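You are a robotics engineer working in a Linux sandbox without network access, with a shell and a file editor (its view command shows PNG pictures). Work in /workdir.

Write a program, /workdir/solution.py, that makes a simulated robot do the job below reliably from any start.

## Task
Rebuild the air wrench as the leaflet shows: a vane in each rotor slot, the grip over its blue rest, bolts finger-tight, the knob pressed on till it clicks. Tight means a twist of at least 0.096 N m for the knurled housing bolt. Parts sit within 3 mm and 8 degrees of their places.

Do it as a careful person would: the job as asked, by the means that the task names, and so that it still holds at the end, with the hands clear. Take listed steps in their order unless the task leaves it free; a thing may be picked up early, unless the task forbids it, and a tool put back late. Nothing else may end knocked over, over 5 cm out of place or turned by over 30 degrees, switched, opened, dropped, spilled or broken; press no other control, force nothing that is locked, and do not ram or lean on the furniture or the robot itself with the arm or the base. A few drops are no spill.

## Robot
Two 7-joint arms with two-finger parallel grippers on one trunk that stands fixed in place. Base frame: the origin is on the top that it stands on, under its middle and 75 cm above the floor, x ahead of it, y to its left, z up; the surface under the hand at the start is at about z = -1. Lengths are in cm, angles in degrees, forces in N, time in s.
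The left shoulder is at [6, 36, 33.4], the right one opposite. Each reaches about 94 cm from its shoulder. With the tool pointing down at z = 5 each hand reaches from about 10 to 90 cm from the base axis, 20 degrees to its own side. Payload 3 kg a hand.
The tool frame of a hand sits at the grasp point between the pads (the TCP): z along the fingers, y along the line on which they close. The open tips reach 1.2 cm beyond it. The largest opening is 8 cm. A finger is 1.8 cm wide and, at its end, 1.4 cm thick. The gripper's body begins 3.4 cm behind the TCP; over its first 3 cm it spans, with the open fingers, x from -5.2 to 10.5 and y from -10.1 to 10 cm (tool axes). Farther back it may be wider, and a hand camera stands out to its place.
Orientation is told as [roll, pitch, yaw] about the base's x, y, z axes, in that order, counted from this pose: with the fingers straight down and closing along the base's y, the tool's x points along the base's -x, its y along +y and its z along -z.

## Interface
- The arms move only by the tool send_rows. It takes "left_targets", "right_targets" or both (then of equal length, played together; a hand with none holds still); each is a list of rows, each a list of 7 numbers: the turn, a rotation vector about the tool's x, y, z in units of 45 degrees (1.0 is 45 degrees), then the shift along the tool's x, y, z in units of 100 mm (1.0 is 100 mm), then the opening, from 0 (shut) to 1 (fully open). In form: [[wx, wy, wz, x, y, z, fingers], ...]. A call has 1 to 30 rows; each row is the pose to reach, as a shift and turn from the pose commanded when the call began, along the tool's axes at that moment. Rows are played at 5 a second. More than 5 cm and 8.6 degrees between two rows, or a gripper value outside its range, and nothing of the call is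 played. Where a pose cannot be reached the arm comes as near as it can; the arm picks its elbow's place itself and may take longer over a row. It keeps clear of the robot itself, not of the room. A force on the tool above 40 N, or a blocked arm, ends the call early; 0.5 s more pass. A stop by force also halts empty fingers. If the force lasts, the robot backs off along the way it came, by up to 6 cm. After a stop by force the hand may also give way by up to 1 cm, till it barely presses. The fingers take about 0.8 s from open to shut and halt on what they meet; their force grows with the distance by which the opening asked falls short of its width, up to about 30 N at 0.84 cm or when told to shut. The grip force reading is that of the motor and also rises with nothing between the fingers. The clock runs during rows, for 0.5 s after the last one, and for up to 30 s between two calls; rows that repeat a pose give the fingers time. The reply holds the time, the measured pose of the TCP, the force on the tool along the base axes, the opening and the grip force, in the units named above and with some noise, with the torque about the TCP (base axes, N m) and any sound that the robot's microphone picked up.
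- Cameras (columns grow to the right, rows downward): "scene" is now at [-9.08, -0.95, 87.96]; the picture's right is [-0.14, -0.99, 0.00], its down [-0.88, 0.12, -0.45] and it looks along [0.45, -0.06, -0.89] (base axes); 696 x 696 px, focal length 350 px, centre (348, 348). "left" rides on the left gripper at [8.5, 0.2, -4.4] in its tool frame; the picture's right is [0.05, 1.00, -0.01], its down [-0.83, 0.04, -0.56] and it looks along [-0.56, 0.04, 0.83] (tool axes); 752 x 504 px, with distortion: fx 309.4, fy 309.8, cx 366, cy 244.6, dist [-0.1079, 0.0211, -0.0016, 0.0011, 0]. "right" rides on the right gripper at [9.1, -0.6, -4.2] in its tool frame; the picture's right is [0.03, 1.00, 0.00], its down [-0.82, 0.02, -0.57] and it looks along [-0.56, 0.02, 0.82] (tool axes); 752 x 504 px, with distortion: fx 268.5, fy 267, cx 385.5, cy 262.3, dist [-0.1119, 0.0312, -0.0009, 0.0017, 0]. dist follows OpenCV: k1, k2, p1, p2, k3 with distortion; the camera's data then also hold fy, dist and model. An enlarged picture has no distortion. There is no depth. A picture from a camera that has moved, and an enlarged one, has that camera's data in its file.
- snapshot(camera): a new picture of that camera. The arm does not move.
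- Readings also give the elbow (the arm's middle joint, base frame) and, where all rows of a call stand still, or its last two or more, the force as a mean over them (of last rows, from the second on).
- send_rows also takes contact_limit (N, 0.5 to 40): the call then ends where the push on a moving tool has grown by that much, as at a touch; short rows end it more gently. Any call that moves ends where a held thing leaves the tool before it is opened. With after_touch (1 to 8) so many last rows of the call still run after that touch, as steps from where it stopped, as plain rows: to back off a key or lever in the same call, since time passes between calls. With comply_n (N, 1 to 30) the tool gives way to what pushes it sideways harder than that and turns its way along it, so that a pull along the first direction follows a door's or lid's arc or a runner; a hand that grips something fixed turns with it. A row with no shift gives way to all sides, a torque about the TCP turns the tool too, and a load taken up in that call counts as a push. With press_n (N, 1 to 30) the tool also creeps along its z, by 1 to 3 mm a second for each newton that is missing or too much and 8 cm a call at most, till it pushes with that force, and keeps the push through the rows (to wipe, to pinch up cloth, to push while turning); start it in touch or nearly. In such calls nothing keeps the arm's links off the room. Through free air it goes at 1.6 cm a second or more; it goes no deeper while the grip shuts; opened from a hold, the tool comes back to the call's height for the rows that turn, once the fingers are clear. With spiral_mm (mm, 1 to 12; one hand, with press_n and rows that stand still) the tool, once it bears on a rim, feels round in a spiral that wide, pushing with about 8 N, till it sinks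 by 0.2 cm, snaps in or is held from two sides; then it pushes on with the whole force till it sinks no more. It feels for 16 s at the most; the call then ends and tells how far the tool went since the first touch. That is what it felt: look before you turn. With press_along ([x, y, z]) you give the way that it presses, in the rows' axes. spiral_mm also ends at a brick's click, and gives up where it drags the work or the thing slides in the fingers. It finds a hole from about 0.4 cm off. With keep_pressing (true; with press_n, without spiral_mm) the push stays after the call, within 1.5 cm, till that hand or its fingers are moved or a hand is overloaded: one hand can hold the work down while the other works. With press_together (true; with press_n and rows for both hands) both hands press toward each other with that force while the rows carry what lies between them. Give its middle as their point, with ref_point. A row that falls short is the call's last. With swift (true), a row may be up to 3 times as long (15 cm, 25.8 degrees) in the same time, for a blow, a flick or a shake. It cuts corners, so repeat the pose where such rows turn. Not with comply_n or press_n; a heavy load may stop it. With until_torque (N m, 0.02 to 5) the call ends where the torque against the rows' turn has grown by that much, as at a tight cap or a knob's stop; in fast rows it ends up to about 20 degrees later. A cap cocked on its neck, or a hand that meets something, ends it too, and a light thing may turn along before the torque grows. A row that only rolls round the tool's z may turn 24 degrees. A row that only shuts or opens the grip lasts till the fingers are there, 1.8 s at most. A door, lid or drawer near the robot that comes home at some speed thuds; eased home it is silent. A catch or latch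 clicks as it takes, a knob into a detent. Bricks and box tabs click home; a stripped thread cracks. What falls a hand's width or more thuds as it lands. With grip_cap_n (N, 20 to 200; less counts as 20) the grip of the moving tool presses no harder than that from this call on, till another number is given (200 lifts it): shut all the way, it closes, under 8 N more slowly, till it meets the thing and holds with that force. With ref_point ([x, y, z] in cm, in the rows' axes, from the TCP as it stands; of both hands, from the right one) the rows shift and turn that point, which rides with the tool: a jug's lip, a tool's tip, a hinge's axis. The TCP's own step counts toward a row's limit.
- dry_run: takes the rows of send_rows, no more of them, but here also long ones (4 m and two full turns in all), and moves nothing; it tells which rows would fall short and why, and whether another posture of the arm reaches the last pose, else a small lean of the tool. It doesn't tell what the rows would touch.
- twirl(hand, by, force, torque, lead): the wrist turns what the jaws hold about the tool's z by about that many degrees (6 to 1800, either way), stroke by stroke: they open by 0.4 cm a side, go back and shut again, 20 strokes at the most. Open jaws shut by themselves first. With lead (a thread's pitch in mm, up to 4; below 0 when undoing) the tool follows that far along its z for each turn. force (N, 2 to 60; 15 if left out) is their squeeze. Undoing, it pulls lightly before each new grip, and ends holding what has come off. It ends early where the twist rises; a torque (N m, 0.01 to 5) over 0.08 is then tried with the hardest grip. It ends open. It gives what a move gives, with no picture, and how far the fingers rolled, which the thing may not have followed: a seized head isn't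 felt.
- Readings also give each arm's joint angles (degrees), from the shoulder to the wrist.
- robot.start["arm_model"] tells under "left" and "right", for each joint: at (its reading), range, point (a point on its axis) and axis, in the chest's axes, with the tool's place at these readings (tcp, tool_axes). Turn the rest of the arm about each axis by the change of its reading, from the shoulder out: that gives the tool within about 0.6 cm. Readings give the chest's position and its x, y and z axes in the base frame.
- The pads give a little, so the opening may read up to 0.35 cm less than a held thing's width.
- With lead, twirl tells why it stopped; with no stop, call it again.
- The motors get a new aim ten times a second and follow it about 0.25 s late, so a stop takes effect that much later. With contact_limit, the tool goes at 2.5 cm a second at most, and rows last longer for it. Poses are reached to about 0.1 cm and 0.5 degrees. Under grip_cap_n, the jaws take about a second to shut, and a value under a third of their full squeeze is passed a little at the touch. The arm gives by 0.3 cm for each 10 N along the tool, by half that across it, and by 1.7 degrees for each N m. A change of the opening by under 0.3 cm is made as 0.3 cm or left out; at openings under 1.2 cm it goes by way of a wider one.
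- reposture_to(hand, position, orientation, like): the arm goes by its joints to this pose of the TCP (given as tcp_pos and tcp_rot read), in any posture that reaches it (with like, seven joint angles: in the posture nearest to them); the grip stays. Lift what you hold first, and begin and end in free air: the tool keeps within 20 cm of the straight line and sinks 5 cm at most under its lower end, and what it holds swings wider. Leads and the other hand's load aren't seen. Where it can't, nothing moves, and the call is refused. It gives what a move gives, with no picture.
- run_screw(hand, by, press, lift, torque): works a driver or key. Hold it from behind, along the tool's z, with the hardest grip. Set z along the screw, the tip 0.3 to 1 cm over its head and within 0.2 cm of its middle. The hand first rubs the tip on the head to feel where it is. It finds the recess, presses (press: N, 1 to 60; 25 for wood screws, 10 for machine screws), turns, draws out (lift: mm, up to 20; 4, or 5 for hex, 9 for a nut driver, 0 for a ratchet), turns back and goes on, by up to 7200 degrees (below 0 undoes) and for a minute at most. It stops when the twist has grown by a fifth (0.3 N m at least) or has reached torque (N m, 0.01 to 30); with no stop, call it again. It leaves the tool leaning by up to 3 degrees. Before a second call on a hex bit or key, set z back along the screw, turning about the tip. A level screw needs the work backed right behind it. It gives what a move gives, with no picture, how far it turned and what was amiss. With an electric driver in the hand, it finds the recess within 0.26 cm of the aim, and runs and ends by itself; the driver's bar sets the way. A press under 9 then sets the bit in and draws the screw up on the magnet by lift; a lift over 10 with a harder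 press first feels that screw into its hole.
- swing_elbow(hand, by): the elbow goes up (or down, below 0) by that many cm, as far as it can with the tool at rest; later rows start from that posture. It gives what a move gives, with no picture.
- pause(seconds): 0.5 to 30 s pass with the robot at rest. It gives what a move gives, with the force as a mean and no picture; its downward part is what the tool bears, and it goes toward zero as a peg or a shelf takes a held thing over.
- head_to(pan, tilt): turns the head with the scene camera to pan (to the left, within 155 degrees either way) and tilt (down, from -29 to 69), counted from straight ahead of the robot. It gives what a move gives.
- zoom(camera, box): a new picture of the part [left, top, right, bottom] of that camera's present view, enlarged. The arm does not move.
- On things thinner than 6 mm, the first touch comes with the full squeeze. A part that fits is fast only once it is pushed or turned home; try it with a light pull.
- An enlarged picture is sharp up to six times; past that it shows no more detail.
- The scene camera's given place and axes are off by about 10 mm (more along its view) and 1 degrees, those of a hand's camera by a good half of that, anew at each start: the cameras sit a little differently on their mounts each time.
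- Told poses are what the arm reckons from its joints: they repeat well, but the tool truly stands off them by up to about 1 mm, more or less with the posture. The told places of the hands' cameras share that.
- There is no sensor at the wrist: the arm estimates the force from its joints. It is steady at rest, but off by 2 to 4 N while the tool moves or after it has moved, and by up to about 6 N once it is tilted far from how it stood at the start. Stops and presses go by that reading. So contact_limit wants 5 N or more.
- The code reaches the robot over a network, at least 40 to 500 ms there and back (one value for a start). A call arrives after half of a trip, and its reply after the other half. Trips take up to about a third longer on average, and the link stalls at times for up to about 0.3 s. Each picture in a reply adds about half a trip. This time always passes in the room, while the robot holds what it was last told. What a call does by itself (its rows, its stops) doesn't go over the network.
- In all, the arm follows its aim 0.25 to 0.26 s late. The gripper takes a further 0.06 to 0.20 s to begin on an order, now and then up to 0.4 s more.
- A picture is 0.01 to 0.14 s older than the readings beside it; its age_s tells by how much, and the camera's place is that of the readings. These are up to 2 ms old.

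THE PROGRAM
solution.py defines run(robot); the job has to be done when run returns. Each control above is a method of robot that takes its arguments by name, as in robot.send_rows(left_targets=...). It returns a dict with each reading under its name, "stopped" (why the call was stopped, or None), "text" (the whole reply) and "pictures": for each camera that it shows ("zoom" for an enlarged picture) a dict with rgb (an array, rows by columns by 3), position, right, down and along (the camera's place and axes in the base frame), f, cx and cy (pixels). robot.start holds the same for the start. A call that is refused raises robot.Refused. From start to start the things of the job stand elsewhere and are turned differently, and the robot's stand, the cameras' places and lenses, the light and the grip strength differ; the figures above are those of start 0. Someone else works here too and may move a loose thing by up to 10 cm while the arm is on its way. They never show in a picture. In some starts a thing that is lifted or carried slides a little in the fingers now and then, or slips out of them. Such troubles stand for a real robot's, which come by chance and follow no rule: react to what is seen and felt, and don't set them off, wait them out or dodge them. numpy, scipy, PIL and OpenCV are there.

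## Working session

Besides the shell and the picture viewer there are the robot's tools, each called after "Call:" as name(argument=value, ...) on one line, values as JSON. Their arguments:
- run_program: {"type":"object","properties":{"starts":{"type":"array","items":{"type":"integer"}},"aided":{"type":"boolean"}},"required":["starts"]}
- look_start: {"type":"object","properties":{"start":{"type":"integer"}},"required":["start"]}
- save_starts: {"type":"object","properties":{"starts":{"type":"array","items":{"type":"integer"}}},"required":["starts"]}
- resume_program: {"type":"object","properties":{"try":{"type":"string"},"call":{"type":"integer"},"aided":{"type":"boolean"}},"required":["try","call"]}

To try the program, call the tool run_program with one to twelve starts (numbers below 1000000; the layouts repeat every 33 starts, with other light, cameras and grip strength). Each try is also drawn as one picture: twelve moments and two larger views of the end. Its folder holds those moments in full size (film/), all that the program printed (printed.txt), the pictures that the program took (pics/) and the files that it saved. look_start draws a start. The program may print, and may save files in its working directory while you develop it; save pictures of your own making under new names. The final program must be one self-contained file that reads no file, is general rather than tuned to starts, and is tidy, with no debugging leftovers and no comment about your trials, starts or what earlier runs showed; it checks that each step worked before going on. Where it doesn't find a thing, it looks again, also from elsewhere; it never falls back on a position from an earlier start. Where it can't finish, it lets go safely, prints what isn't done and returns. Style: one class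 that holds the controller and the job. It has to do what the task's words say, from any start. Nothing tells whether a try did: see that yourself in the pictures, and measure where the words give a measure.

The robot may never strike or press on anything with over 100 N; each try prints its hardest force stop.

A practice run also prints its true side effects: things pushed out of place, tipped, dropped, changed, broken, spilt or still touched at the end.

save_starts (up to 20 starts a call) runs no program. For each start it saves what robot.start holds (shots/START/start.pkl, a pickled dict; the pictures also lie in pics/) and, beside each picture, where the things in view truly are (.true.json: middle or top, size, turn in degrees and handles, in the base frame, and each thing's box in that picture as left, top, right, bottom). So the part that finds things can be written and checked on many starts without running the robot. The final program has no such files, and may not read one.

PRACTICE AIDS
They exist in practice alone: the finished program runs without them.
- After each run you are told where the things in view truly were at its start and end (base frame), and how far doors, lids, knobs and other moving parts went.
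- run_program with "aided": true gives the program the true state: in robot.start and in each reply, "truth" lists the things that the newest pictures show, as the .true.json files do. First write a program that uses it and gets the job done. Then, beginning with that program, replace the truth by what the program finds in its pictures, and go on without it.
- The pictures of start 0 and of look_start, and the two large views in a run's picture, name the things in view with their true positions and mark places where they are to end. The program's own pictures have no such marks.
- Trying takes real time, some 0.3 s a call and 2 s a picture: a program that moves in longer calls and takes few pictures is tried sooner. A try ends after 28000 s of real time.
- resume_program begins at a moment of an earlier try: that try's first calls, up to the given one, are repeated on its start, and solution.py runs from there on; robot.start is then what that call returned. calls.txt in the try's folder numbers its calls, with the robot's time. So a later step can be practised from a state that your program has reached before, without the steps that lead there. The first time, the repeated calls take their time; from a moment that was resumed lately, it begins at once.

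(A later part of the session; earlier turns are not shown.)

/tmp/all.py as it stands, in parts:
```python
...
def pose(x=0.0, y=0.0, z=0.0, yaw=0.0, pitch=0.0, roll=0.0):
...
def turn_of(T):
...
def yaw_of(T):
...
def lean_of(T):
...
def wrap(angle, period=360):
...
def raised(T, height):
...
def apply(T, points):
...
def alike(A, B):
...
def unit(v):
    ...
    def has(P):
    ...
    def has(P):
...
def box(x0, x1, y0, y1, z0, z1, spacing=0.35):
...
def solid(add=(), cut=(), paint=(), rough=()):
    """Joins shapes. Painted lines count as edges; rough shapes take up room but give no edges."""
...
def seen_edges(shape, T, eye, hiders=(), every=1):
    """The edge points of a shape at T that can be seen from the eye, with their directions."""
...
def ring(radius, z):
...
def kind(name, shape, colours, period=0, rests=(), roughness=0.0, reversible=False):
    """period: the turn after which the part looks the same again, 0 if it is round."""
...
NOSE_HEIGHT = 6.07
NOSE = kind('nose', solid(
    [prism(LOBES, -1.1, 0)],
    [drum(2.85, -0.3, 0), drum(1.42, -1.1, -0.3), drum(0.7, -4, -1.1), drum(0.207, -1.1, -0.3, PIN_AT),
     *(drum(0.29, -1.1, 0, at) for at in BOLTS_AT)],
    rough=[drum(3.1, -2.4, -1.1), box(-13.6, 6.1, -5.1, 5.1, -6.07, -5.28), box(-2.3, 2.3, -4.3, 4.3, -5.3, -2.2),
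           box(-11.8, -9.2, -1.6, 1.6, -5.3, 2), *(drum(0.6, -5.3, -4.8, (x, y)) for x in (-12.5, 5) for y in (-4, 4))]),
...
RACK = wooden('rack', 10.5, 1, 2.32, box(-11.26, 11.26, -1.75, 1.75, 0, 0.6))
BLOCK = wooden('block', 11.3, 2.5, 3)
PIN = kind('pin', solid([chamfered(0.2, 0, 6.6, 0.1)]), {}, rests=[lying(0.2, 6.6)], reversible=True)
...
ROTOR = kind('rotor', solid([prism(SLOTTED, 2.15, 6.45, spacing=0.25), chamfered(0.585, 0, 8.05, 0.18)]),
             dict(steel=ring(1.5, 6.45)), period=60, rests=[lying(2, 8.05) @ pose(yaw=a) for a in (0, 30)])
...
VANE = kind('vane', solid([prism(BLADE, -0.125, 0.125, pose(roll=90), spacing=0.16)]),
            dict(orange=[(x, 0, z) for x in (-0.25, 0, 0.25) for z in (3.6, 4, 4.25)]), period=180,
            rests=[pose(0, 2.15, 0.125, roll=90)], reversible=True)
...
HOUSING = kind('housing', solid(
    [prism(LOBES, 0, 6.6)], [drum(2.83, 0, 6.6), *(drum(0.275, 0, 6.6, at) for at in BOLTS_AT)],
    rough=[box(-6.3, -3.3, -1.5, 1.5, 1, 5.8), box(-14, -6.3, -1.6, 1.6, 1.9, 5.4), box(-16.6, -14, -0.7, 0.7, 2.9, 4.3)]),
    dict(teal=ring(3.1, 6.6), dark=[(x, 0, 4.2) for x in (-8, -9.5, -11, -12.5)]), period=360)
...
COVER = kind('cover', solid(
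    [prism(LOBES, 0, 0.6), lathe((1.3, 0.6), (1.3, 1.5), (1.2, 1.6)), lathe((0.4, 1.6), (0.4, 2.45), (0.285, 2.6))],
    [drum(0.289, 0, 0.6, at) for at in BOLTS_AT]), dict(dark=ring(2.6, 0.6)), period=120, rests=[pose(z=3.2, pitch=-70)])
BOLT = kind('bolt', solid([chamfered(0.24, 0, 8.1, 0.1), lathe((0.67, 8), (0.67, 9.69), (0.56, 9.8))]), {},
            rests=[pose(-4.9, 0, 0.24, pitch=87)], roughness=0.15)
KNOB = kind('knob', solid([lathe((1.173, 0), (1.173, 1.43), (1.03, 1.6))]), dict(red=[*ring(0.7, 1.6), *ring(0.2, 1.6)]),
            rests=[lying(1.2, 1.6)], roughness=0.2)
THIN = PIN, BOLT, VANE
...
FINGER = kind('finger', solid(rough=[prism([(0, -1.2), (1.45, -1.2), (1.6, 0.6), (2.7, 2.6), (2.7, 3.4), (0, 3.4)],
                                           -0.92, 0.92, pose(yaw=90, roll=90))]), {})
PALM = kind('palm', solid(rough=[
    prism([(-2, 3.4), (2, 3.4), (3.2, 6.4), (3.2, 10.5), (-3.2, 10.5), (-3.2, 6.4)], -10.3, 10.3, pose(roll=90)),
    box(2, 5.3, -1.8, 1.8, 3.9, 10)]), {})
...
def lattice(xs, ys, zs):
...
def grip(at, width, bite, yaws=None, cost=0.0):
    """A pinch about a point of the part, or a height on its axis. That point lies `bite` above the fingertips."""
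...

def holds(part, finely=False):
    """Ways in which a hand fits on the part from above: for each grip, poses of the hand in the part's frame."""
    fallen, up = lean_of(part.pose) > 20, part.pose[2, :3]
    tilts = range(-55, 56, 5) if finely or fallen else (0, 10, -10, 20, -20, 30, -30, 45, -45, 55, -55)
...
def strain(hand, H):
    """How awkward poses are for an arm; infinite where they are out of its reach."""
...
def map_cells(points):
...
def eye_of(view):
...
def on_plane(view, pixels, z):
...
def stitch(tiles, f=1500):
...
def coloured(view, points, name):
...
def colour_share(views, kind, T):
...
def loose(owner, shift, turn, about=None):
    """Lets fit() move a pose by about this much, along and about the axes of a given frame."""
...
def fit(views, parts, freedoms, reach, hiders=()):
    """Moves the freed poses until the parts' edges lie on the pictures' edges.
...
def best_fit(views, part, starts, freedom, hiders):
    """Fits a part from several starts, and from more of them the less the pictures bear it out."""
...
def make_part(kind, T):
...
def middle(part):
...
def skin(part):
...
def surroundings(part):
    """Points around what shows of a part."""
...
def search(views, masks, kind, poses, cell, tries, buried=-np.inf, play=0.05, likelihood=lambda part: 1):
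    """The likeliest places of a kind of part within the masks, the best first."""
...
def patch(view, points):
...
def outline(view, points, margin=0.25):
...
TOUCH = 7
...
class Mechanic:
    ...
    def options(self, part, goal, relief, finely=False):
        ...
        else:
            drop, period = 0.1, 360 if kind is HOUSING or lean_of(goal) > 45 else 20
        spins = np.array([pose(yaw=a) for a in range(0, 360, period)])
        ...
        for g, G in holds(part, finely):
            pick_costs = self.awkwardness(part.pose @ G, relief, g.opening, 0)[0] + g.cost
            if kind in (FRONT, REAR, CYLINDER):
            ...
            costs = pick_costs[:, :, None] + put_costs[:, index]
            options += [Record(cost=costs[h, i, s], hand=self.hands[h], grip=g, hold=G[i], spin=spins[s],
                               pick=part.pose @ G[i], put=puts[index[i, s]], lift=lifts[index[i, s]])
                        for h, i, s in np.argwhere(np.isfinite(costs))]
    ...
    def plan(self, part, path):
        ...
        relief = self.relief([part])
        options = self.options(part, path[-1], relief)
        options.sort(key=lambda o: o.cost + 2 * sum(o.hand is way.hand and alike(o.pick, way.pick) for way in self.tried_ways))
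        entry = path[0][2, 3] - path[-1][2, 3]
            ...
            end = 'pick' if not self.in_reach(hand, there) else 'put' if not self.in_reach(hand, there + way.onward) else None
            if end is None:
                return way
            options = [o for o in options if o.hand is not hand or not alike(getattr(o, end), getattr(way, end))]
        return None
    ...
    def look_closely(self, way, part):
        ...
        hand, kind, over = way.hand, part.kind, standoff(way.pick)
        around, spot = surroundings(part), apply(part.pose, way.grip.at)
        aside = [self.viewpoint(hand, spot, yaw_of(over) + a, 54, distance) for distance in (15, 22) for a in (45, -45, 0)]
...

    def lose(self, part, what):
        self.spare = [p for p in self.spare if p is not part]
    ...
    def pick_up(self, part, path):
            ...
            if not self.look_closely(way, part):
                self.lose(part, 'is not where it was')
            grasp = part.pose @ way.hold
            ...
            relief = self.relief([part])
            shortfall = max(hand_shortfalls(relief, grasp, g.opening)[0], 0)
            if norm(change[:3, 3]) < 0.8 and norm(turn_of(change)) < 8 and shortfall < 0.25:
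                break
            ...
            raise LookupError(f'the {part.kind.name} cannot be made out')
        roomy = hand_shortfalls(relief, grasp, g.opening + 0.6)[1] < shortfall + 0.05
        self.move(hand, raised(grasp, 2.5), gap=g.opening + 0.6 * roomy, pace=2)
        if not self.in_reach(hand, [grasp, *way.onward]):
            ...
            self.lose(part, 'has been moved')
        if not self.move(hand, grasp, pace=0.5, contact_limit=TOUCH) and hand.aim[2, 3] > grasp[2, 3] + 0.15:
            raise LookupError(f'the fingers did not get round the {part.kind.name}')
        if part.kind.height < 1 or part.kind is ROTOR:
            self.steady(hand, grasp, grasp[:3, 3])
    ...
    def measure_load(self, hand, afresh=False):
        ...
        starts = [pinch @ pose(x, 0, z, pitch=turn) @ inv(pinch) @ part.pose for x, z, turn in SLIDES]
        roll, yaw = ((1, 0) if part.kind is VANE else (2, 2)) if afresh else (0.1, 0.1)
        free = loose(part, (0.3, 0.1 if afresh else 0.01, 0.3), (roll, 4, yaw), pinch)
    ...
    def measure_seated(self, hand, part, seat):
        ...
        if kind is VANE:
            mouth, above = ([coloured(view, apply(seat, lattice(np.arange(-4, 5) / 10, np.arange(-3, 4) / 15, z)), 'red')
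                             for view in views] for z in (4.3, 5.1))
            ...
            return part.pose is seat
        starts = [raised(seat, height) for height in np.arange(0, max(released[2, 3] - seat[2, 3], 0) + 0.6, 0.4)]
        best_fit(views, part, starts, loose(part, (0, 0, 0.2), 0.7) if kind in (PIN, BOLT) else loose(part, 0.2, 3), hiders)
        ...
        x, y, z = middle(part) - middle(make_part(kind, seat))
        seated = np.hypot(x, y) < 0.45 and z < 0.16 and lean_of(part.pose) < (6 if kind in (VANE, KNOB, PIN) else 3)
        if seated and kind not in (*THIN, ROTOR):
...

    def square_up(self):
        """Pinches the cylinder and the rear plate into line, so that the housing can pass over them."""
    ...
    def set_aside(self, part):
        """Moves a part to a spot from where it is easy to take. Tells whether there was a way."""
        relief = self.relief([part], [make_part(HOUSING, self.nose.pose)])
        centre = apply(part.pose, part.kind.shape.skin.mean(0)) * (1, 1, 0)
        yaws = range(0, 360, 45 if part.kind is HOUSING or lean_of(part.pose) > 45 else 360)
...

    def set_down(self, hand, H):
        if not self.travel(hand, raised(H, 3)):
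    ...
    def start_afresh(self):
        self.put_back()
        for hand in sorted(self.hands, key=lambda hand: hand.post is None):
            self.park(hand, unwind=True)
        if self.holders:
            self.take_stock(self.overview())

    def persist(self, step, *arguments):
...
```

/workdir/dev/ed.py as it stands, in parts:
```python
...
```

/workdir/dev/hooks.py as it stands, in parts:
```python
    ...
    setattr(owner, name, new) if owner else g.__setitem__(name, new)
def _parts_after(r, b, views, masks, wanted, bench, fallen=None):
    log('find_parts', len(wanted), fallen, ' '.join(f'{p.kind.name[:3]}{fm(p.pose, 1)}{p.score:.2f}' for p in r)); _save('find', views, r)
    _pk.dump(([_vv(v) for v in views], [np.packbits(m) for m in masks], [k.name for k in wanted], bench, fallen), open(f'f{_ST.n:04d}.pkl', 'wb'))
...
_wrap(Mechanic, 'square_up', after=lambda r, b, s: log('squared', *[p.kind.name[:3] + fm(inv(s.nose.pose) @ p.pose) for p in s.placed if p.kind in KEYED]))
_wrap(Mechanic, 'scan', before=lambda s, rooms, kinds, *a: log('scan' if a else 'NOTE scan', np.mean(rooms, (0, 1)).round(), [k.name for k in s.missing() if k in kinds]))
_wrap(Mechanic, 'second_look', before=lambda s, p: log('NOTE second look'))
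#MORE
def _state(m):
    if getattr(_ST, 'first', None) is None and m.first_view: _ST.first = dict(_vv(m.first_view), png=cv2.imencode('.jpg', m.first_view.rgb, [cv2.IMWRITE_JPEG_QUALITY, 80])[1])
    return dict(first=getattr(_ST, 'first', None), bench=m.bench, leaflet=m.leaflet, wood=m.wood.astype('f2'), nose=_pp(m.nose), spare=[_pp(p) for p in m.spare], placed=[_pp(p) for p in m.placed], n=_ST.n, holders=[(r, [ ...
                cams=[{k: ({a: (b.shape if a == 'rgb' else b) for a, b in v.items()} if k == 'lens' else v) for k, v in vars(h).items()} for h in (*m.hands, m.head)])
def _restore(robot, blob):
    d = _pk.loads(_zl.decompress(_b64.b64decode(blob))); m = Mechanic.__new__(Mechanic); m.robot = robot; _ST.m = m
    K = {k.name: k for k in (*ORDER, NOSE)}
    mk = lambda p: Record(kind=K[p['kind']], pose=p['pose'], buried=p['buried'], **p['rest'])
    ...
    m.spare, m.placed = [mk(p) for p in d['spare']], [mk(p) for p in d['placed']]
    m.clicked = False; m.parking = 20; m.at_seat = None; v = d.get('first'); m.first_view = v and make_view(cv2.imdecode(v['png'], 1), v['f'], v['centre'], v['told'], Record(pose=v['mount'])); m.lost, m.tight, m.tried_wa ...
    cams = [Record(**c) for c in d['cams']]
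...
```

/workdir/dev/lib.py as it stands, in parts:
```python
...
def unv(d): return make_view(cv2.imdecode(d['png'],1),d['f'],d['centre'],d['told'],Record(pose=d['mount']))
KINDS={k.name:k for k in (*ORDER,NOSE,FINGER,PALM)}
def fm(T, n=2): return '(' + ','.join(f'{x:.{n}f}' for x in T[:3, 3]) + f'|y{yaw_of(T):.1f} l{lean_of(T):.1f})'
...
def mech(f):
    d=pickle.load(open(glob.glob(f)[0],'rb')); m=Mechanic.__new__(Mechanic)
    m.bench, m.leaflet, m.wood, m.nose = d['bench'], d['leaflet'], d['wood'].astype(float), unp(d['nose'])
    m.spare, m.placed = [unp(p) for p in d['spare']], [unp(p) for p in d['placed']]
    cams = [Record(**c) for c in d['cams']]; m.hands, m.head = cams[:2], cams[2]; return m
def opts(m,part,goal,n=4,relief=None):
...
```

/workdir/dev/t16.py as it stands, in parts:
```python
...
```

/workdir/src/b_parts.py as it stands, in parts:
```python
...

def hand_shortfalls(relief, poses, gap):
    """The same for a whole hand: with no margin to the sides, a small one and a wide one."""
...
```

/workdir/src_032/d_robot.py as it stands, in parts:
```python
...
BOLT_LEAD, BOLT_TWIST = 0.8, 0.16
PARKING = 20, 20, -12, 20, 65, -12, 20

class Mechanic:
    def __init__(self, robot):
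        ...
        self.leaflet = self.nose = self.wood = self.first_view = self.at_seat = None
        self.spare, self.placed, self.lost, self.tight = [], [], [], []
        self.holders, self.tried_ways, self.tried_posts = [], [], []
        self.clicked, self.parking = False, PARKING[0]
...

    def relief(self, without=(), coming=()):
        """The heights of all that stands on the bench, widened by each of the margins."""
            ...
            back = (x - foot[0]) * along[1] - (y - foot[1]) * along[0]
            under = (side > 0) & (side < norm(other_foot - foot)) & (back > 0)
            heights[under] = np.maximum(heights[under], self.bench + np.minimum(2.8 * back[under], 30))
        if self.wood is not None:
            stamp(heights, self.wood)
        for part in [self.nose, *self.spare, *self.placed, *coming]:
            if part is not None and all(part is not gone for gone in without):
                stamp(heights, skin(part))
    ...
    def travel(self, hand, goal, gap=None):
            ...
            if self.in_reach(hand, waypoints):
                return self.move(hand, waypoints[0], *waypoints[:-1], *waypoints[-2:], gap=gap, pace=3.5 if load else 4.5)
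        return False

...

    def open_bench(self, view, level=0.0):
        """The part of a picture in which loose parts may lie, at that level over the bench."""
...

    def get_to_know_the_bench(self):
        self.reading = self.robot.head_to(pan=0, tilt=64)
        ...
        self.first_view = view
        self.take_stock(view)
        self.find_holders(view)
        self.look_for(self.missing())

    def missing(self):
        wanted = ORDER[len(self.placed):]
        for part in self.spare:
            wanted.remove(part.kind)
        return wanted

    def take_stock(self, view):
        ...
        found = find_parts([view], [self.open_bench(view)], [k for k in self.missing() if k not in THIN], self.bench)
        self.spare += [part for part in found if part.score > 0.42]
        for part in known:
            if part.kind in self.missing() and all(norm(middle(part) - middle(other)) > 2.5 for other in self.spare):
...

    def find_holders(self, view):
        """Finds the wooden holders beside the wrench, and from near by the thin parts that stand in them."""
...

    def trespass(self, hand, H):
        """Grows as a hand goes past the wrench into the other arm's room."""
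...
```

View /workdir/pics/t.png

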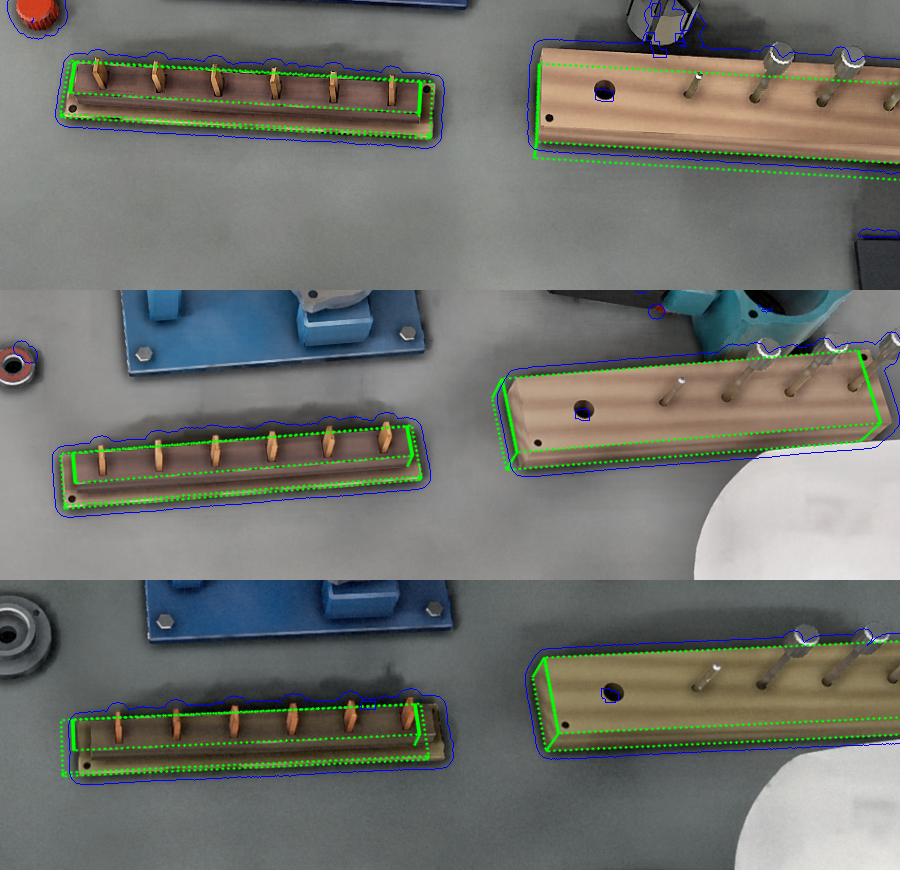

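```bash
cd /workdir/dev; python3 - <<'EOF'
from ed import sub
sub('b',"""    return kind(name, solid([box(-x, x, -y, y, 0, z), *foot], paint=ends), dict(wood=[(at, 0, z) for at in range(-10, 11)]), 180)
""","""    shape = solid([box(-x, x, -y, y, 0, z), *foot], paint=ends)
    return kind(name, shape, dict(wood=shape.edges[:, :3] * (0.98, 0.9, 1)), period=180)
""")
sub('c',"12 if kind in (VANE, ROTOR) else 6)","12 if kind in (VANE, ROTOR) else 2 if kind in (RACK, BLOCK) else 6)")
EOF
python3 t16.py
```

```text
_start0 blo(22.12,-11.05,0.04|y179.9 l0.7)0.57 rac(-7.01,-12.04,0.05|y-179.9 l0.3)0.57 6.5s
_start4 blo(21.89,-11.01,-0.02|y-180.0 l0.7)0.54 rac(-7.03,-11.88,-0.06|y-180.0 l0.6)0.56 5.7s
_start6 blo(21.91,-10.93,-0.03|y-179.9 l0.6)0.71 rac(-7.02,-11.85,-0.10|y-179.7 l1.2)0.55 4.9s
_start8 blo(22.06,-10.90,-0.01|y-179.8 l1.5)0.73 rac(-7.10,-11.92,0.02|y-179.8 l0.0)0.61 4.9s
_start1 blo(22.06,-10.93,0.02|y180.0 l0.6)0.81 rac(-6.94,-12.02,-0.03|y179.5 l0.8)0.50 4.3s
start10 blo(21.84,-11.04,-0.03|y-179.9 l0.9)0.44 rac(-7.12,-11.97,0.00|y-179.9 l0.5)0.58 4.5s
start11 blo(21.95,-10.94,0.08|y179.5 l2.0)0.75 rac(-7.08,-11.96,0.06|y-179.4 l1.0)0.54 5.6s
start12 blo(21.83,-11.00,0.04|y179.5 l1.2)0.74 rac(-6.93,-11.95,0.02|y179.7 l0.6)0.52 4.9s
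start13 blo(21.89,-11.02,-0.01|y179.9 l0.6)0.66 rac(-7.05,-11.86,-0.09|y-179.7 l1.3)0.55 4.6s
start14 blo(21.86,-10.96,-0.06|y-179.8 l0.9)0.75 rac(-6.98,-11.94,-0.05|y179.5 l0.2)0.49 4.6s
start15 blo(22.06,-10.95,0.03|y-180.0 l0.6)0.68 rac(-6.98,-12.01,-0.05|y179.6 l0.5)0.58 5.4s
_start2 blo(21.82,-11.08,-0.02|y179.9 l0.8)0.65 rac(-7.08,-11.84,-0.08|y-179.8 l1.3)0.53 4.6s
_start3 blo(21.94,-10.83,-0.01|y-179.6 l0.8)0.74 rac(-7.01,-11.93,0.02|y-179.4 l0.7)0.56 4.6s
_start7 blo(22.00,-10.94,-0.05|y-179.6 l1.2)0.67 rac(-7.14,-12.08,0.08|y179.8 l0.7)0.50 4.9s
_start9 blo(21.86,-10.94,-0.02|y-179.8 l0.8)0.68 rac(-7.06,-11.89,-0.03|y-179.7 l0.6)0.57 4.4s
```

```bash
cd /workdir/dev; cat > e5.py <<'EOF'
from ed import sub
sub('b',
'''def hand_shortfalls(''',
'''def hidden(heights, eye, points):
    """The share of the points that the things on the map hide from the eye."""
    rays = points + unit(eye - points) * np.arange(1, 16, 0.4)[:, None, None]
    return (heights[map_cells(rays)] > rays[..., 2]).any(0).mean()


def hand_shortfalls(''')
sub('d',
"PARKING = 20, 20, -12, 20, 65, -12, 20", "PARKING = (20, 20, -12, 20, 65, -12, 20) * 2",
"""        self.spare, self.placed, self.lost, self.tight = [], [], [], []
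""", """        self.spare, self.placed, self.lost, self.refuted, self.tight = [], [], [], [], []
""",
"""            under = (side > 0) & (side < norm(other_foot - foot)) & (back > 0)
            heights[under] = np.maximum(heights[under], self.bench + np.minimum(2.8 * back[under], 30))
""", """            under, depth = (side > 0) & (side < norm(other_foot - foot)), norm(self.leaflet[4] - foot)
            heights[under] = np.maximum(heights[under], self.bench + 2.8 * np.minimum(back, depth - back)[under])
""",
"for part in [self.nose, *self.spare, *self.placed, *coming]:\n            if part is not None and all(", "for part in [*self.known(), *coming]:\n            if all(",
"""    def relief(self""", """    def known(self):
        return [self.nose, *self.holders, *self.placed, *self.spare] if self.nose else []

    def relief(self""",
"""                return self.move(hand, waypoints[0], *waypoints[:-1], *waypoints[-2:], gap=gap, pace=3.5 if load else 4.5)
""", """                arrived = self.move(hand, waypoints[0], *waypoints[:-1], *waypoints[-2:], gap=gap, pace=3.5 if load else 4.5)
                if load:
                    self.check_grip(hand)
                return arrived
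""",
("    def open_bench(", "    def get_to_know"),
'''    def open_bench(self, view, fixtures_from=-np.inf):
        """The part of a picture that shows nothing known. The fixtures and the wrench count only from that height up."""
        mask = cv2.erode((view.rgb.max(2) > 0).astype(np.uint8), np.ones((9, 9))) > 0
        if view.mount is self.head.mount:
            v, u = 4 * np.indices(np.array(mask.shape) // 4) + 2
            x, y, _ = on_plane(view, np.c_[u.ravel(), v.ravel()], self.bench).T.reshape(3, *u.shape)
            robot = ((x < 16.3) & (abs(abs(y) - 36) < 10.5)) | ((x < 9.8) & (abs(y) < 3.3)) | ((x < 5) & (abs(y) < 5.5))
            mask &= cv2.resize(((x < 75) & (abs(y) < 63) & ~robot).astype(np.uint8), mask.shape[::-1]) > 0
        if self.leaflet is not None:
            mask &= ~patch(view, np.linspace(self.leaflet[:, None], self.leaflet, 20).reshape(-1, 3))
        for part in self.known():
            points = skin(part)
            points = points[(points[:, 2] > self.bench + fixtures_from) | any(part is p for p in self.spare)]
            if len(points):
                mask &= ~outline(view, points)
        return mask

''',
"""        self.take_stock(view)
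        self.find_holders(view)
        self.look_for(self.missing())
""", """        self.take_stock(view)
        self.holders = find_parts([view], [self.open_bench(view)], [RACK, BLOCK], self.bench)
        self.wood = find_wood(view, self.open_bench(view), self.bench)
        if len(self.holders) < 2:
            raise LookupError('a wooden holder was not found')
        for holder in self.holders:
            holder.pose = pose(*holder.pose[:2, 3], self.bench, yaw_of(holder.pose))
            self.scan_holder(holder)
        self.look_for(self.missing())
""",
"""        self.spare += [part for part in found if part.score > 0.42]
""", """        for part in found:
            part.score *= not any(part.kind is p.kind and norm(middle(part) - middle(p)) < 1.5 for p in self.refuted)
        self.spare += [part for part in found if part.score > 0.42]
""",
("    def find_holders(", "    def trespass("),
'''    def two_views(self, rooms, points):
        """Pictures from two new sides that show most of the points. Each room is a set of corner points to take in."""
        heights = self.relief()[0]
        posts = [(hand, self.viewpoint(hand, np.mean(rooms, (0, 1)), yaw, slope, 25))
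                 for hand in self.hands for yaw in range(10, 360, 20) for slope in (56, 42, 68)[:2 + (len(rooms) == 1)]]
        posts.sort(key=lambda post: strain(*post) + self.trespass(*post) + 2 * sum(alike(post[1], H) for H in self.tried_posts)
                   + 12 * hidden(heights, (post[1] @ post[0].bracket)[:3, 3], points))
        views, yaws = [], []
        for hand, H in posts:
            if len(views) < 2 and all(50 < abs(wrap(yaw_of(H) - yaw)) < 130 for yaw in yaws) and np.isfinite(strain(hand, H)):
                self.park(self.other(hand))
                if self.go_to_first(hand, [H]):
                    views.append(stitch([self.photo(hand, room) for room in rooms], 1200 if len(rooms) > 1 else 800))
                    yaws.append(yaw_of(H))
                    self.tried_posts.append(H)
        return views

    def scan_holder(self, holder):
        """Finds the thin parts that stand in a holder."""
        kinds, side, top = ([VANE], 1.5, 5.5) if holder.kind is RACK else ([BOLT, PIN], 3, 10.5)
        rooms = [apply(holder.pose, lattice((x - 5, x + 5), (-side, side), (2.5, top))) for x in (-8, 0, 8)]
        views = self.two_views(rooms, apply(holder.pose, lattice(range(-10, 11), 0, 4)))
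        if views:
            masks = [self.open_bench(view, 3.2) & patch(view, np.vstack(rooms)) for view in views]
            self.spare += find_parts(views, masks, [k for k in self.missing() if k in kinds], self.bench, holder)

    def scan_spot(self, spot, kinds):
        """Finds missing parts around a spot, however they lie."""
        centre, heights, known = np.array([*spot[:2], self.bench]), self.relief()[1], self.known()

        def likelihood(part):
            points, core = apply(part.pose, part.kind.shape.edges[::3, :3]), middle(part)
            floating, sunk = (points[:, 2] - heights[map_cells(points)]).min() > 0.6, points[:, 2].min() < self.bench - 0.6
            near = [p for p in known if norm(middle(p) - core) < 16]
            if floating or sunk or any(p.kind is part.kind and norm(middle(p) - core) < 1 for p in near):
                return 0
            within = sum(p.kind.shape.has(apply(inv(p.pose), points + (0, 0, 0.25))).mean() for p in near)
            return (within < 0.35) * 0.7 ** sum(p.kind is part.kind and abs(p.pose - part.pose)[:, 2:].max() < 0.5 for p in self.refuted)

        views = self.two_views([centre + lattice((-7, 7), (-7, 7), (0, 3))], centre + lattice(range(-2, 3), range(-2, 3), 1))
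        for kind in {k.name: k for k in self.missing() if k in kinds}.values() if views else ():
            found = find_stray(views, [self.open_bench(view, np.inf) for view in views], kind, self.bench, likelihood)
            self.spare += [part for part in found if part.score > 0.3]

    def look_for(self, kinds, all_over=False):
        """Searches for missing parts: from above, where things have changed, where they were, behind the arms, then all over."""
        def lacking():
            return [kind for kind in self.missing() if kind in kinds]

        if not lacking():
            return
        view = self.overview()
        spots = self.take_stock(view)
        last = [middle(part) for part in self.lost if part.kind in kinds][-1:]
        if last:
            changes = odd_spots(view, self.open_bench(view, 1), self.bench, self.first_view)
            spots += changes[:1] + last + changes[1:3] + list(last + ring(6, 0)[::16])
        spots += [(x, y * side) for x, y in ((21, 42), (10, 52)) for side in (-1, 1)]
        spots += odd_spots(view, self.open_bench(view), self.bench)
        if all_over:
            spots += sorted(lattice(np.arange(8, 66, 11), np.arange(-55, 56, 11), 0), key=lambda s: norm(s - [*last, (35, 0, 0)][0]))
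        for number, spot in enumerate(spots):
            for holder in self.holders if number % 8 == 0 else ():
                if any(kind in THIN and (kind is VANE) == (holder.kind is RACK) for kind in lacking()):
                    self.scan_holder(holder)
            if lacking():
                self.scan_spot(spot, kinds)
        if all_over and lacking():
            raise RuntimeError(f'a {kinds[0].name} cannot be found')

''')
EOF
python3 e5.py; grep -n "pin" ../runs/031_start0/log.txt | head -5 | cut -c1-400; grep -n "NOTE scan\|find_parts" ../runs/032_start15/log.txt | cut -c1-140 | head -30
```

```text
5:[84 176s] find_parts 4 -90.92356060738568 bol(24.9,-40.0,-0.9|y-0.2 l1.8)0.60 bol(25.0,-32.0,-1.0|y-0.1 l1.7)0.59 bol(25.0,-36.0,-0.9|y-0.1 l1.7)0.58 pin(22.2,-27.4,-1.0|y0.0 l1.5)0.53
17:[139 266s] ===== pin 1 wall 299
18:[144 275s] plan pin (22.19,-27.40,-0.98|y0.0 l1.5) left cost 3.4 w0.4 pick (22.1,-27.4,3.8|y-110.2 l19.2) put (36.4,-11.1,8.8|y179.1 l20.0) lift 0.00
28:[199 358s] SEATED pin (0.00,-0.00,0.00|-0.3,-0.3,-0.0) in nose (2.42,-0.00,-1.10|y-0.0 l0.4) sup 0.57
3:[59 99s] find_parts 9 None hou(41.0,-26.9,-0.9|y-74.8 l0.7)0.69 cov(45.8,-15.9,-0.9|y8.1 l0.2)0.54 cyl(45.2,3.9,-0.9|y-99.8 l0.4)0.72 fro(
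5:[74 143s] find_parts 6 -85.74476222825683 van(22.2,15.8,-0.3|y4.2 l0.4)0.44 van(22.6,8.9,-0.3|y3.1 l0.4)0.43 van(23.1,1.9,-0.3|y3.6 l1.2)0
7:[92 181s] find_parts 4 -85.74476222825683 bol(26.1,-23.1,-0.8|y0.1 l1.6)0.53 bol(26.6,-31.1,-0.8|y0.1 l1.8)0.51 bol(26.4,-27.1,-0.8|y-0.1 
38:[189 347s] find_parts 8 None hou(47.4,-34.7,-0.5|y-72.8 l10.2)0.73 cov(46.0,-15.9,-0.9|y10.1 l0.4)0.53 cyl(45.2,3.9,-0.9|y-99.9 l0.3)0.73
44:[216 403s] find_parts 8 None hou(47.4,-34.7,-0.5|y-72.9 l10.3)0.73 cov(46.0,-15.9,-0.9|y10.1 l0.3)0.53 cyl(45.2,3.9,-0.9|y-99.9 l0.3)0.74
46:[224 403s] find_parts 8 None hou(47.4,-34.7,-0.5|y-72.9 l10.2)0.73 cov(46.0,-15.9,-0.9|y10.2 l0.3)0.53 cyl(45.2,3.9,-0.9|y-99.9 l0.3)0.72
48:[239 466s] find_parts 1 -85.74476222825683 
49:[239 466s] NOTE scan [34. -9.  1.] ['pin']
50:[245 477s] find_parts 1 None pin(31.6,-10.8,-0.7|y35.8 l90.3)0.49
51:[245 477s] find_parts 0 None 
75:[347 632s] find_parts 8 None hou(47.4,-34.7,-0.5|y-72.9 l10.2)0.73 cov(46.0,-15.9,-0.9|y10.2 l0.4)0.52 cyl(45.2,3.9,-0.9|y-99.9 l0.3)0.74
86:[381 697s] find_parts 8 None hou(47.4,-34.7,-0.5|y-72.9 l10.1)0.73 cov(46.0,-15.9,-0.9|y10.2 l0.3)0.53 cyl(45.2,3.9,-0.9|y-99.7 l0.2)0.72
88:[389 697s] find_parts 8 None hou(47.4,-34.7,-0.5|y-72.8 l10.1)0.74 cov(46.0,-15.9,-0.9|y10.2 l0.4)0.53 cyl(45.2,3.9,-0.9|y-99.7 l0.2)0.72
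90:[400 753s] find_parts 1 -85.74476222825683 
91:[400 753s] NOTE scan [44. 44.  1.] ['pin']
92:[407 767s] find_parts 1 None pin(41.3,42.2,-0.7|y35.4 l90.8)0.46
93:[407 767s] find_parts 0 None 
105:[442 820s] find_parts 8 None hou(47.4,-34.7,-0.5|y-72.9 l10.3)0.72 cov(46.0,-15.9,-0.9|y10.1 l0.3)0.53 cyl(45.2,3.9,-0.9|y-99.8 l0.2)0.7
107:[450 820s] find_parts 8 None hou(47.4,-34.7,-0.5|y-72.9 l10.3)0.72 cov(46.0,-15.9,-0.9|y10.0 l0.4)0.53 cyl(45.2,3.9,-0.9|y-99.8 l0.4)0.7
109:[465 888s] find_parts 1 -85.74476222825683 
110:[465 888s] NOTE scan [44. 43.  1.] ['pin']
111:[474 906s] find_parts 1 None pin(41.8,41.5,-0.7|y35.5 l89.7)0.45
112:[474 906s] find_parts 0 None 
147:[625 1117s] find_parts 8 None hou(47.4,-34.7,-0.5|y-72.9 l10.2)0.73 cov(46.0,-15.9,-0.9|y10.1 l0.4)0.53 cyl(45.2,3.9,-0.9|y-99.8 l0.3)0.
149:[633 1117s] find_parts 8 None hou(47.4,-34.7,-0.5|y-72.9 l10.2)0.73 cov(46.0,-15.9,-0.9|y10.0 l0.4)0.52 cyl(45.2,3.9,-0.9|y-99.8 l0.2)0.
151:[644 1176s] find_parts 1 -85.74476222825683 
152:[644 1176s] NOTE scan [44. 44.  1.] ['pin']
153:[652 1194s] find_parts 1 None pin(41.4,42.1,-0.8|y35.3 l90.0)0.63
154:[652 1194s] find_parts 0 None 
```

```bash
cd /workdir/dev; grep -n "def scan_holder\|def scan_spot\|def two_views\|def known\|def hidden\|def find_stray" ../src/*.py
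```

```text
../src/b_parts.py:246:def hidden(heights, eye, points):
../src/c_vision.py:401:def find_stray(views, masks, kind, bench, likelihood):
../src/d_robot.py:118:    def known(self):
../src/d_robot.py:357:    def two_views(self, rooms, points):
../src/d_robot.py:374:    def scan_holder(self, holder):
../src/d_robot.py:383:    def scan_spot(self, spot, kinds):
```

```bash
cd /workdir/dev; cat > e6.py <<'EOF'
from ed import sub
sub('d',"masks = [self.open_bench(view, 3.2) & patch(view, np.vstack(rooms)) for view in views]","masks = [self.open_bench(view, 3.2) for view in views]")
sub('b','''def holds(part, finely=False):''','''def has_fallen(part):
    return lean_of(part.pose) > 20


def either_way_up(part):
    """The poses that a part may be said to have: both ends of some parts are alike."""
    poses = [part.pose, part.pose @ pose(z=part.kind.height, roll=180)]
    return [T for T in poses if lean_of(T) < 110] if part.kind.reversible else poses[:1]


def holds(part, finely=False):''',
"fallen, up = lean_of(part.pose) > 20, part.pose[2, :3]","fallen, up = has_fallen(part), part.pose[2, :3]")
sub('e',
"drop, period = 0.1, 360 if kind is HOUSING or lean_of(goal) > 45 else 20", "drop, period = 0.2, kind.period if kind in (HOUSING, COVER, ROTOR, VANE) else 20",
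"self.awkwardness(part.pose @ G, relief, g.opening, 0)[0]", "self.awkwardness(part.pose @ G, relief, g.opening, 0.3 * has_fallen(part))[0]",
"grip=g, hold=G[i], spin=spins[s],\n                               pick=", "grip=g, hold=G[i], spin=spins[s], lie=part.pose,\n                               pick=",
"        options = self.options(part, path[-1], relief)\n", "        options = [o for T in either_way_up(part) for o in self.options(make_part(part.kind, T), path[-1], relief)]\n",
"""            if end is None:
                return way""", """            if end is None:
                part.pose = way.lie
                return way""",
("        around, spot = surroundings(part), apply(part.pose, way.grip.at)", "    def lose("),
'''        around, spot, heights, views = surroundings(part), apply(part.pose, way.grip.at), self.relief([part])[0], []
        turns = range(-135, 180, 45) if has_fallen(part) else (45, -45, 0)
        posts = [self.viewpoint(hand, spot, yaw_of(over) + a, 54, distance) for distance in (15, 22) for a in turns]
        posts.sort(key=lambda H: strain(hand, H) + H[2, 3] / 2 + 9 * alike(H, over) + abs(wrap(yaw_of(H) - yaw_of(over))) / 60
                   + 15 * has_fallen(part) * hidden(heights, (H @ hand.bracket)[:3, 3], skin(part)[::20]))
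        for _ in range(1 + has_fallen(part)):
            if self.go_to_first(hand, posts):
                views.append(self.photo(hand, around))
                posts = [H for H in posts if 30 < abs(wrap(yaw_of(H) - yaw_of(hand.aim))) < 150]
        if not self.travel(hand, over, gap=way.grip.opening + 0.6):
            raise LookupError(f'the arm did not get to the {kind.name}')
        if len(views) < 2:
            views.append(self.photo(hand, around))
        poses = [part.pose @ pose(yaw=a) for a in (range(-24, 25, 8) if kind is VANE else (-8, 0, 8) if kind.period else (0,))]
        if has_fallen(part) and kind in (ROTOR, KNOB):
            poses += [T @ pose(z=kind.height, pitch=180) for T in poses]
        found = search(views, [patch(view, around) for view in views], kind, poses, 0.08, 4 + 4 * (kind is VANE), part.buried, 0.3,
                       lambda p: norm(middle(p) - middle(part)) < 1.6)
        found = [p for p in found if p.score and p.support > 0.25 and p.supports.min() > 0.15]
        if found:
            part.pose, part.support = found[0].pose, found[0].support
        return bool(found)

    def still_there(self, hand, part):
        seen, view, hiders = Record(**vars(part)), self.photo(hand, surroundings(part)), [*self.hand_parts(hand), *self.landmarks()]
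        if len(seen_edges(part.kind.shape, part.pose, eye_of(view)[:3, 3], hiders)[0]) < 15:
            return True
        fit([view], [seen], [loose(seen, (0.2, 0.2, 0), 0, pose(*middle(part)))], 0.3, hiders)
        return seen.support > 0.2 and norm(middle(seen) - middle(part)) < 0.3

''',
"""                self.lose(part, 'is not where it was')""", """                self.refuted.append(part)
                self.lose(part, 'is not where it was')""",
"""            shortfall = max(hand_shortfalls(relief, grasp, g.opening)[0], 0)
            if norm(change[:3, 3]) < 0.8 and norm(turn_of(change)) < 8 and shortfall < 0.25:""",
"""            clash = hand_shortfalls(relief, grasp, g.opening)[0]
            if norm(change[:3, 3]) < 0.8 and norm(turn_of(change)) < 8 and clash < 0.25 + 0.15 * has_fallen(part):""",
"g.opening + 0.6)[1] < shortfall + 0.05\n", "g.opening + 0.6)[1] < max(clash, 0) + 0.05\n        flat = has_fallen(part) and part.kind in THIN and clash > -0.2\n",
"""        if not self.move(hand, grasp, pace=0.5, contact_limit=TOUCH) and hand.aim[2, 3] > grasp[2, 3] + 0.15:
            raise LookupError(f'the fingers did not get round the {part.kind.name}')
""", """        arrived = self.move(hand, raised(grasp, 0.3 * flat), pace=0.5, contact_limit=TOUCH)
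        if not arrived and hand.aim[2, 3] > grasp[2, 3] + 0.15 + 0.2 * flat:
            raise LookupError(f'the fingers did not get round the {part.kind.name}')
        if flat:
            self.push(hand, raised(grasp, -0.25), 3, 0.1)
""",
"((1, 0) if part.kind is VANE else (2, 2))", "((1, 0) if load.grip.width < 0.3 else (2, 2))",
("            mouth, above = ([coloured(", "        starts = [raised(seat, height) for height in np.arange(0, max("),
'''            return self.measure_vane(views, hiders, part)
''',
"""    def square_up(self):""", '''    def measure_vane(self, views, hiders, vane):
        """A vane in its seat shows only by its colour, in the slot's mouth and neither above nor beside it."""
        seat = vane.pose
        mouth, above, beside = ([coloured(view, apply(seat, lattice(np.arange(-4, 5) / 10, y, z)), 'orange') for view in views]
                                for y, z in ((np.arange(-3, 4) / 15, 4.3), ((-0.1, 0.1), 5.1), ((-0.55, 0.55), 4.4)))
        if min(above) > 0.45:
            best_fit(views, vane, [raised(seat, height) for height in np.arange(0.8, 4, 0.4)], loose(vane, 0.1, 3), hiders)
            if vane.support > 0.3 and colour_share(views, VANE, vane.pose) > 0.7:
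                return False
        vane.pose = seat
        if max(mouth) < 0.2 or min(beside) > 0.45:
            self.lose(vane, 'is not in its slot')
        return True

    def square_up(self):''',
"(6 if kind in (VANE, KNOB, PIN) else 3)", "(6 if kind in (KNOB, PIN) else 3)",
("        relief = self.relief([part], [make_part(HOUSING, self.nose.pose)])\n        centre =", "    def set_down("),
'''        kind, relief = part.kind, self.relief([part], [make_part(HOUSING, self.nose.pose)])
        wobbly = kind in THIN or (kind is ROTOR and has_fallen(part))
        for rest in kind.rests[int(wobbly):]:
            centre = apply(rest, kind.shape.skin.mean(0)) * (1, 1, 0)
            for spot in self.roomy_spots(part):
                goals = [pose(*spot, a) @ pose(*-centre) @ rest for a in range(0, 360, 45)]
                if kind is HOUSING or lean_of(rest) > 45:
                    goals.sort(key=lambda T: self.ease(make_part(kind, T), relief))
                for goal in goals[:4]:
                    way = self.pick_up(part, [goal])
                    if way:
                        self.set_down(way.hand, goal @ way.spin @ inv(way.hand.load.pose))
                        return True
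        return False

''',
("        self.put_back()\n        for hand in self.hands:\n            self.park(hand)\n\n\ndef run", "\n\ndef run"),
'''        self.holders = []
        try:
            self.persist(self.start_afresh)
        except RuntimeError as second_trouble:
            print(f'The arms are not parked: {second_trouble}.')
''',
)
sub('h',
"""def _parts_after(r, b, views, masks, wanted, bench, fallen=None):
""","""def _stray_after(r, b, views, masks, kind, bench, lik):
    log('find_stray', kind.name, ' '.join(f'{fm(p.pose, 1)}{p.score:.2f}' for p in r), f'{_time.process_time() - b:.0f}s'); _save('stray', views, r)
    _pk.dump(([_vv(v) for v in views], [np.packbits(m) for m in masks], [kind.name], bench, _state(_ST.m, False)), open(f'g{_ST.n:04d}.pkl', 'wb'))
_wrap(None, 'find_stray', before=lambda *a: _time.process_time(), after=_stray_after)
def _parts_after(r, b, views, masks, wanted, bench, fallen=None):
    fallen = fallen and _pp(fallen)
""",
"log('find_parts', len(wanted), fallen, ","log('find_parts', len(wanted), fallen and fallen['kind'], ",
("_wrap(Mechanic, 'scan', before", "_wrap(Mechanic, 'second_look'"), "_wrap(Mechanic, 'scan_spot', before=lambda s, spot, kinds: log('NOTE scan', np.round(spot), [k.name for k in s.missing() if k in kinds]))\n",
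"def _state(m):", "def _state(m, full=True):",
"first=getattr(_ST, 'first', None),", "first=getattr(_ST, 'first', None) if full else None, lost=[_pp(p) for p in m.lost],",
"holders=[(r, [k.name for k in ks], y) for r, ks, y in m.holders]", "furniture=[_pp(p) for p in m.holders]",
"(*ORDER, NOSE)}", "(*ORDER, NOSE, RACK, BLOCK)}",
"; m.holders = [(r, [K[k] for k in ks], y) for r, ks, y in d.get('holders', [])]",
"""; m.refuted = []; m.lost = [mk(p) for p in d.get('lost', [])]
    m.holders = [mk(p) for p in d.get('furniture', [])]
    if not m.holders:
        m.holders = [make_part(k, m.nose.pose @ pose(x, y, -NOSE_HEIGHT)) for k, x, y in ((RACK, -7, -11.95), (BLOCK, 22, -11))]
        x, y, _ = apply(inv(m.nose.pose), m.wood).T; m.wood = m.wood[(y > -7) | (y < -16)]""")
EOF
python3 e6.py
python3 - <<'EOF'
s=open('/workdir/dev/lib.py').read()
s=s.replace("(*ORDER,NOSE,FINGER,PALM)","(*ORDER,NOSE,FINGER,PALM,RACK,BLOCK)")
s=s.replace("d=pickle.load(open(glob.glob(f)[0],'rb')); m=","d=f if isinstance(f,dict) else pickle.load(open(sorted(glob.glob(f))[0],'rb')); m=")
s=s.replace("    cams = [Record(**c) for c in d['cams']]; m.hands","""    m.holders=[unp(p) for p in d.get('furniture',[])]; m.refuted=[]; m.tried_posts=[]; m.tried_ways=[]; m.lost=[unp(p) for p in d.get('lost',[])]
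    if not m.holders:
        m.holders = [make_part(k, m.nose.pose @ pose(x, y, -NOSE_HEIGHT)) for k, x, y in ((RACK, -7, -11.95), (BLOCK, 22, -11))]
        x, y, _ = apply(inv(m.nose.pose), m.wood).T; m.wood = m.wood[(y > -7) | (y < -16)]
    cams = [Record(**c) for c in d['cams']]; m.hands""")
s+='''
def stray(m,vs,kind):
    """runs scan_spot on stored views; returns the best candidate whatever its score"""
    g=globals(); old=g['find_stray']; out=[]
    def fs(*a): r=old(*a); out.extend(r); return []
    g['find_stray']=fs; m.two_views=lambda *a:vs; m.missing=lambda:[kind]
    try: m.scan_spot((0,0),[kind])
    finally: g['find_stray']=old
    return out
'''
open('/workdir/dev/lib.py','w').write(s)
EOF
grep -n "NOTE scan" -A1 ../runs/032_start1/log.txt | grep -v '^--' | cut -c1-60 | head -24 | paste - -
cat > t18.py <<'EOF'
from lib import *
m=mech('../runs/032_start1/s10_1410*'); ims=[]
for f,ks in (('0809',(VANE,PIN,BOLT)),('0815',(VANE,PIN,BOLT))):
    vs=found(f'../runs/032_start1/f{f}.pkl')[0]; rs=[]
    for k in ks:
        t=time.time(); r=stray(m,vs,k); rs+=r; print(f,k.name,[(fm(inv(m.nose.pose)@p.pose),round(p.score,2),p.supports.round(2)) for p in r],'%.0fs'%(time.time()-t))
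    ims.append(np.hstack([cv2.resize(draw(v,rs),(700,470)) for v in vs]))
cv2.imwrite('../pics/t.png',np.vstack(ims))
EOF
python3 t18.py
```

```text
9:[103 175s] NOTE scan [44. -6.  1.] ['cover', 'knob']	10-[114 211s] find_parts 2 None kno(44.2,-6.4,-0.7|y0.0 l0.0
12:[114 211s] NOTE scan [ 21. -42.   1.] ['cover']	13-[121 231s] find_parts 1 None cov(19.1,-43.0,-0.7|y41.2 l0
163:[803 1461s] NOTE scan [36.  0.  1.] ['vane']	164-[809 1474s] find_parts 1 None 
166:[809 1474s] NOTE scan [ 18. -38.   1.] ['vane']	167-[815 1496s] find_parts 1 None 
169:[815 1496s] NOTE scan [37. -5.  1.] ['vane']	170-[824 1516s] find_parts 1 None 
172:[824 1516s] NOTE scan [ 21. -42.   1.] ['vane']	173-[831 1546s] find_parts 1 None 
175:[831 1546s] NOTE scan [21. 42.  1.] ['vane']	176-[838 1566s] find_parts 1 None 
178:[838 1566s] NOTE scan [ 10. -52.   1.] ['vane']	179:[838 1566s] NOTE scan [10. 52.  1.] ['vane']
180:[838 1566s] NOTE scan [  4. -48.   1.] ['vane']	181:[841 1575s] NOTE scan [ 18. -38.   1.] ['vane']
182-[846 1584s]   dry left left hand would fall short: row 6	193:[857 1595s] NOTE scan [  5. -55.   1.] ['vane']
194-[864 1612s] find_parts 1 None 	196:[864 1612s] NOTE scan [  6. -61.   1.] ['vane']
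197-[870 1624s] find_parts 1 None 	199:[870 1624s] NOTE scan [41.  0.  1.] ['vane']
0809 vane [('(-4.86,-2.79,-5.18|y84.2 l37.7)', np.float64(0.62), array([0.64, 0.61]))] 16s
0809 pin [('(-5.05,-10.10,-5.54|y179.8 l89.9)', np.float64(0.49), array([0.48, 0.5 ]))] 21s
0809 bolt [('(-5.96,-9.69,-4.39|y-178.1 l89.7)', np.float64(0.39), array([0.46, 0.32]))] 41s
0815 vane [('(25.61,-9.04,-3.06|y73.6 l90.1)', np.float64(0.4), array([0.32, 0.49]))] 19s
0815 pin [('(24.45,-8.31,-3.10|y-0.0 l90.2)', np.float64(0.41), array([0.42, 0.41]))] 13s
0815 bolt [('(33.72,-8.27,-3.14|y179.7 l89.5)', np.float64(0.46), array([0.45, 0.46]))] 27s
```

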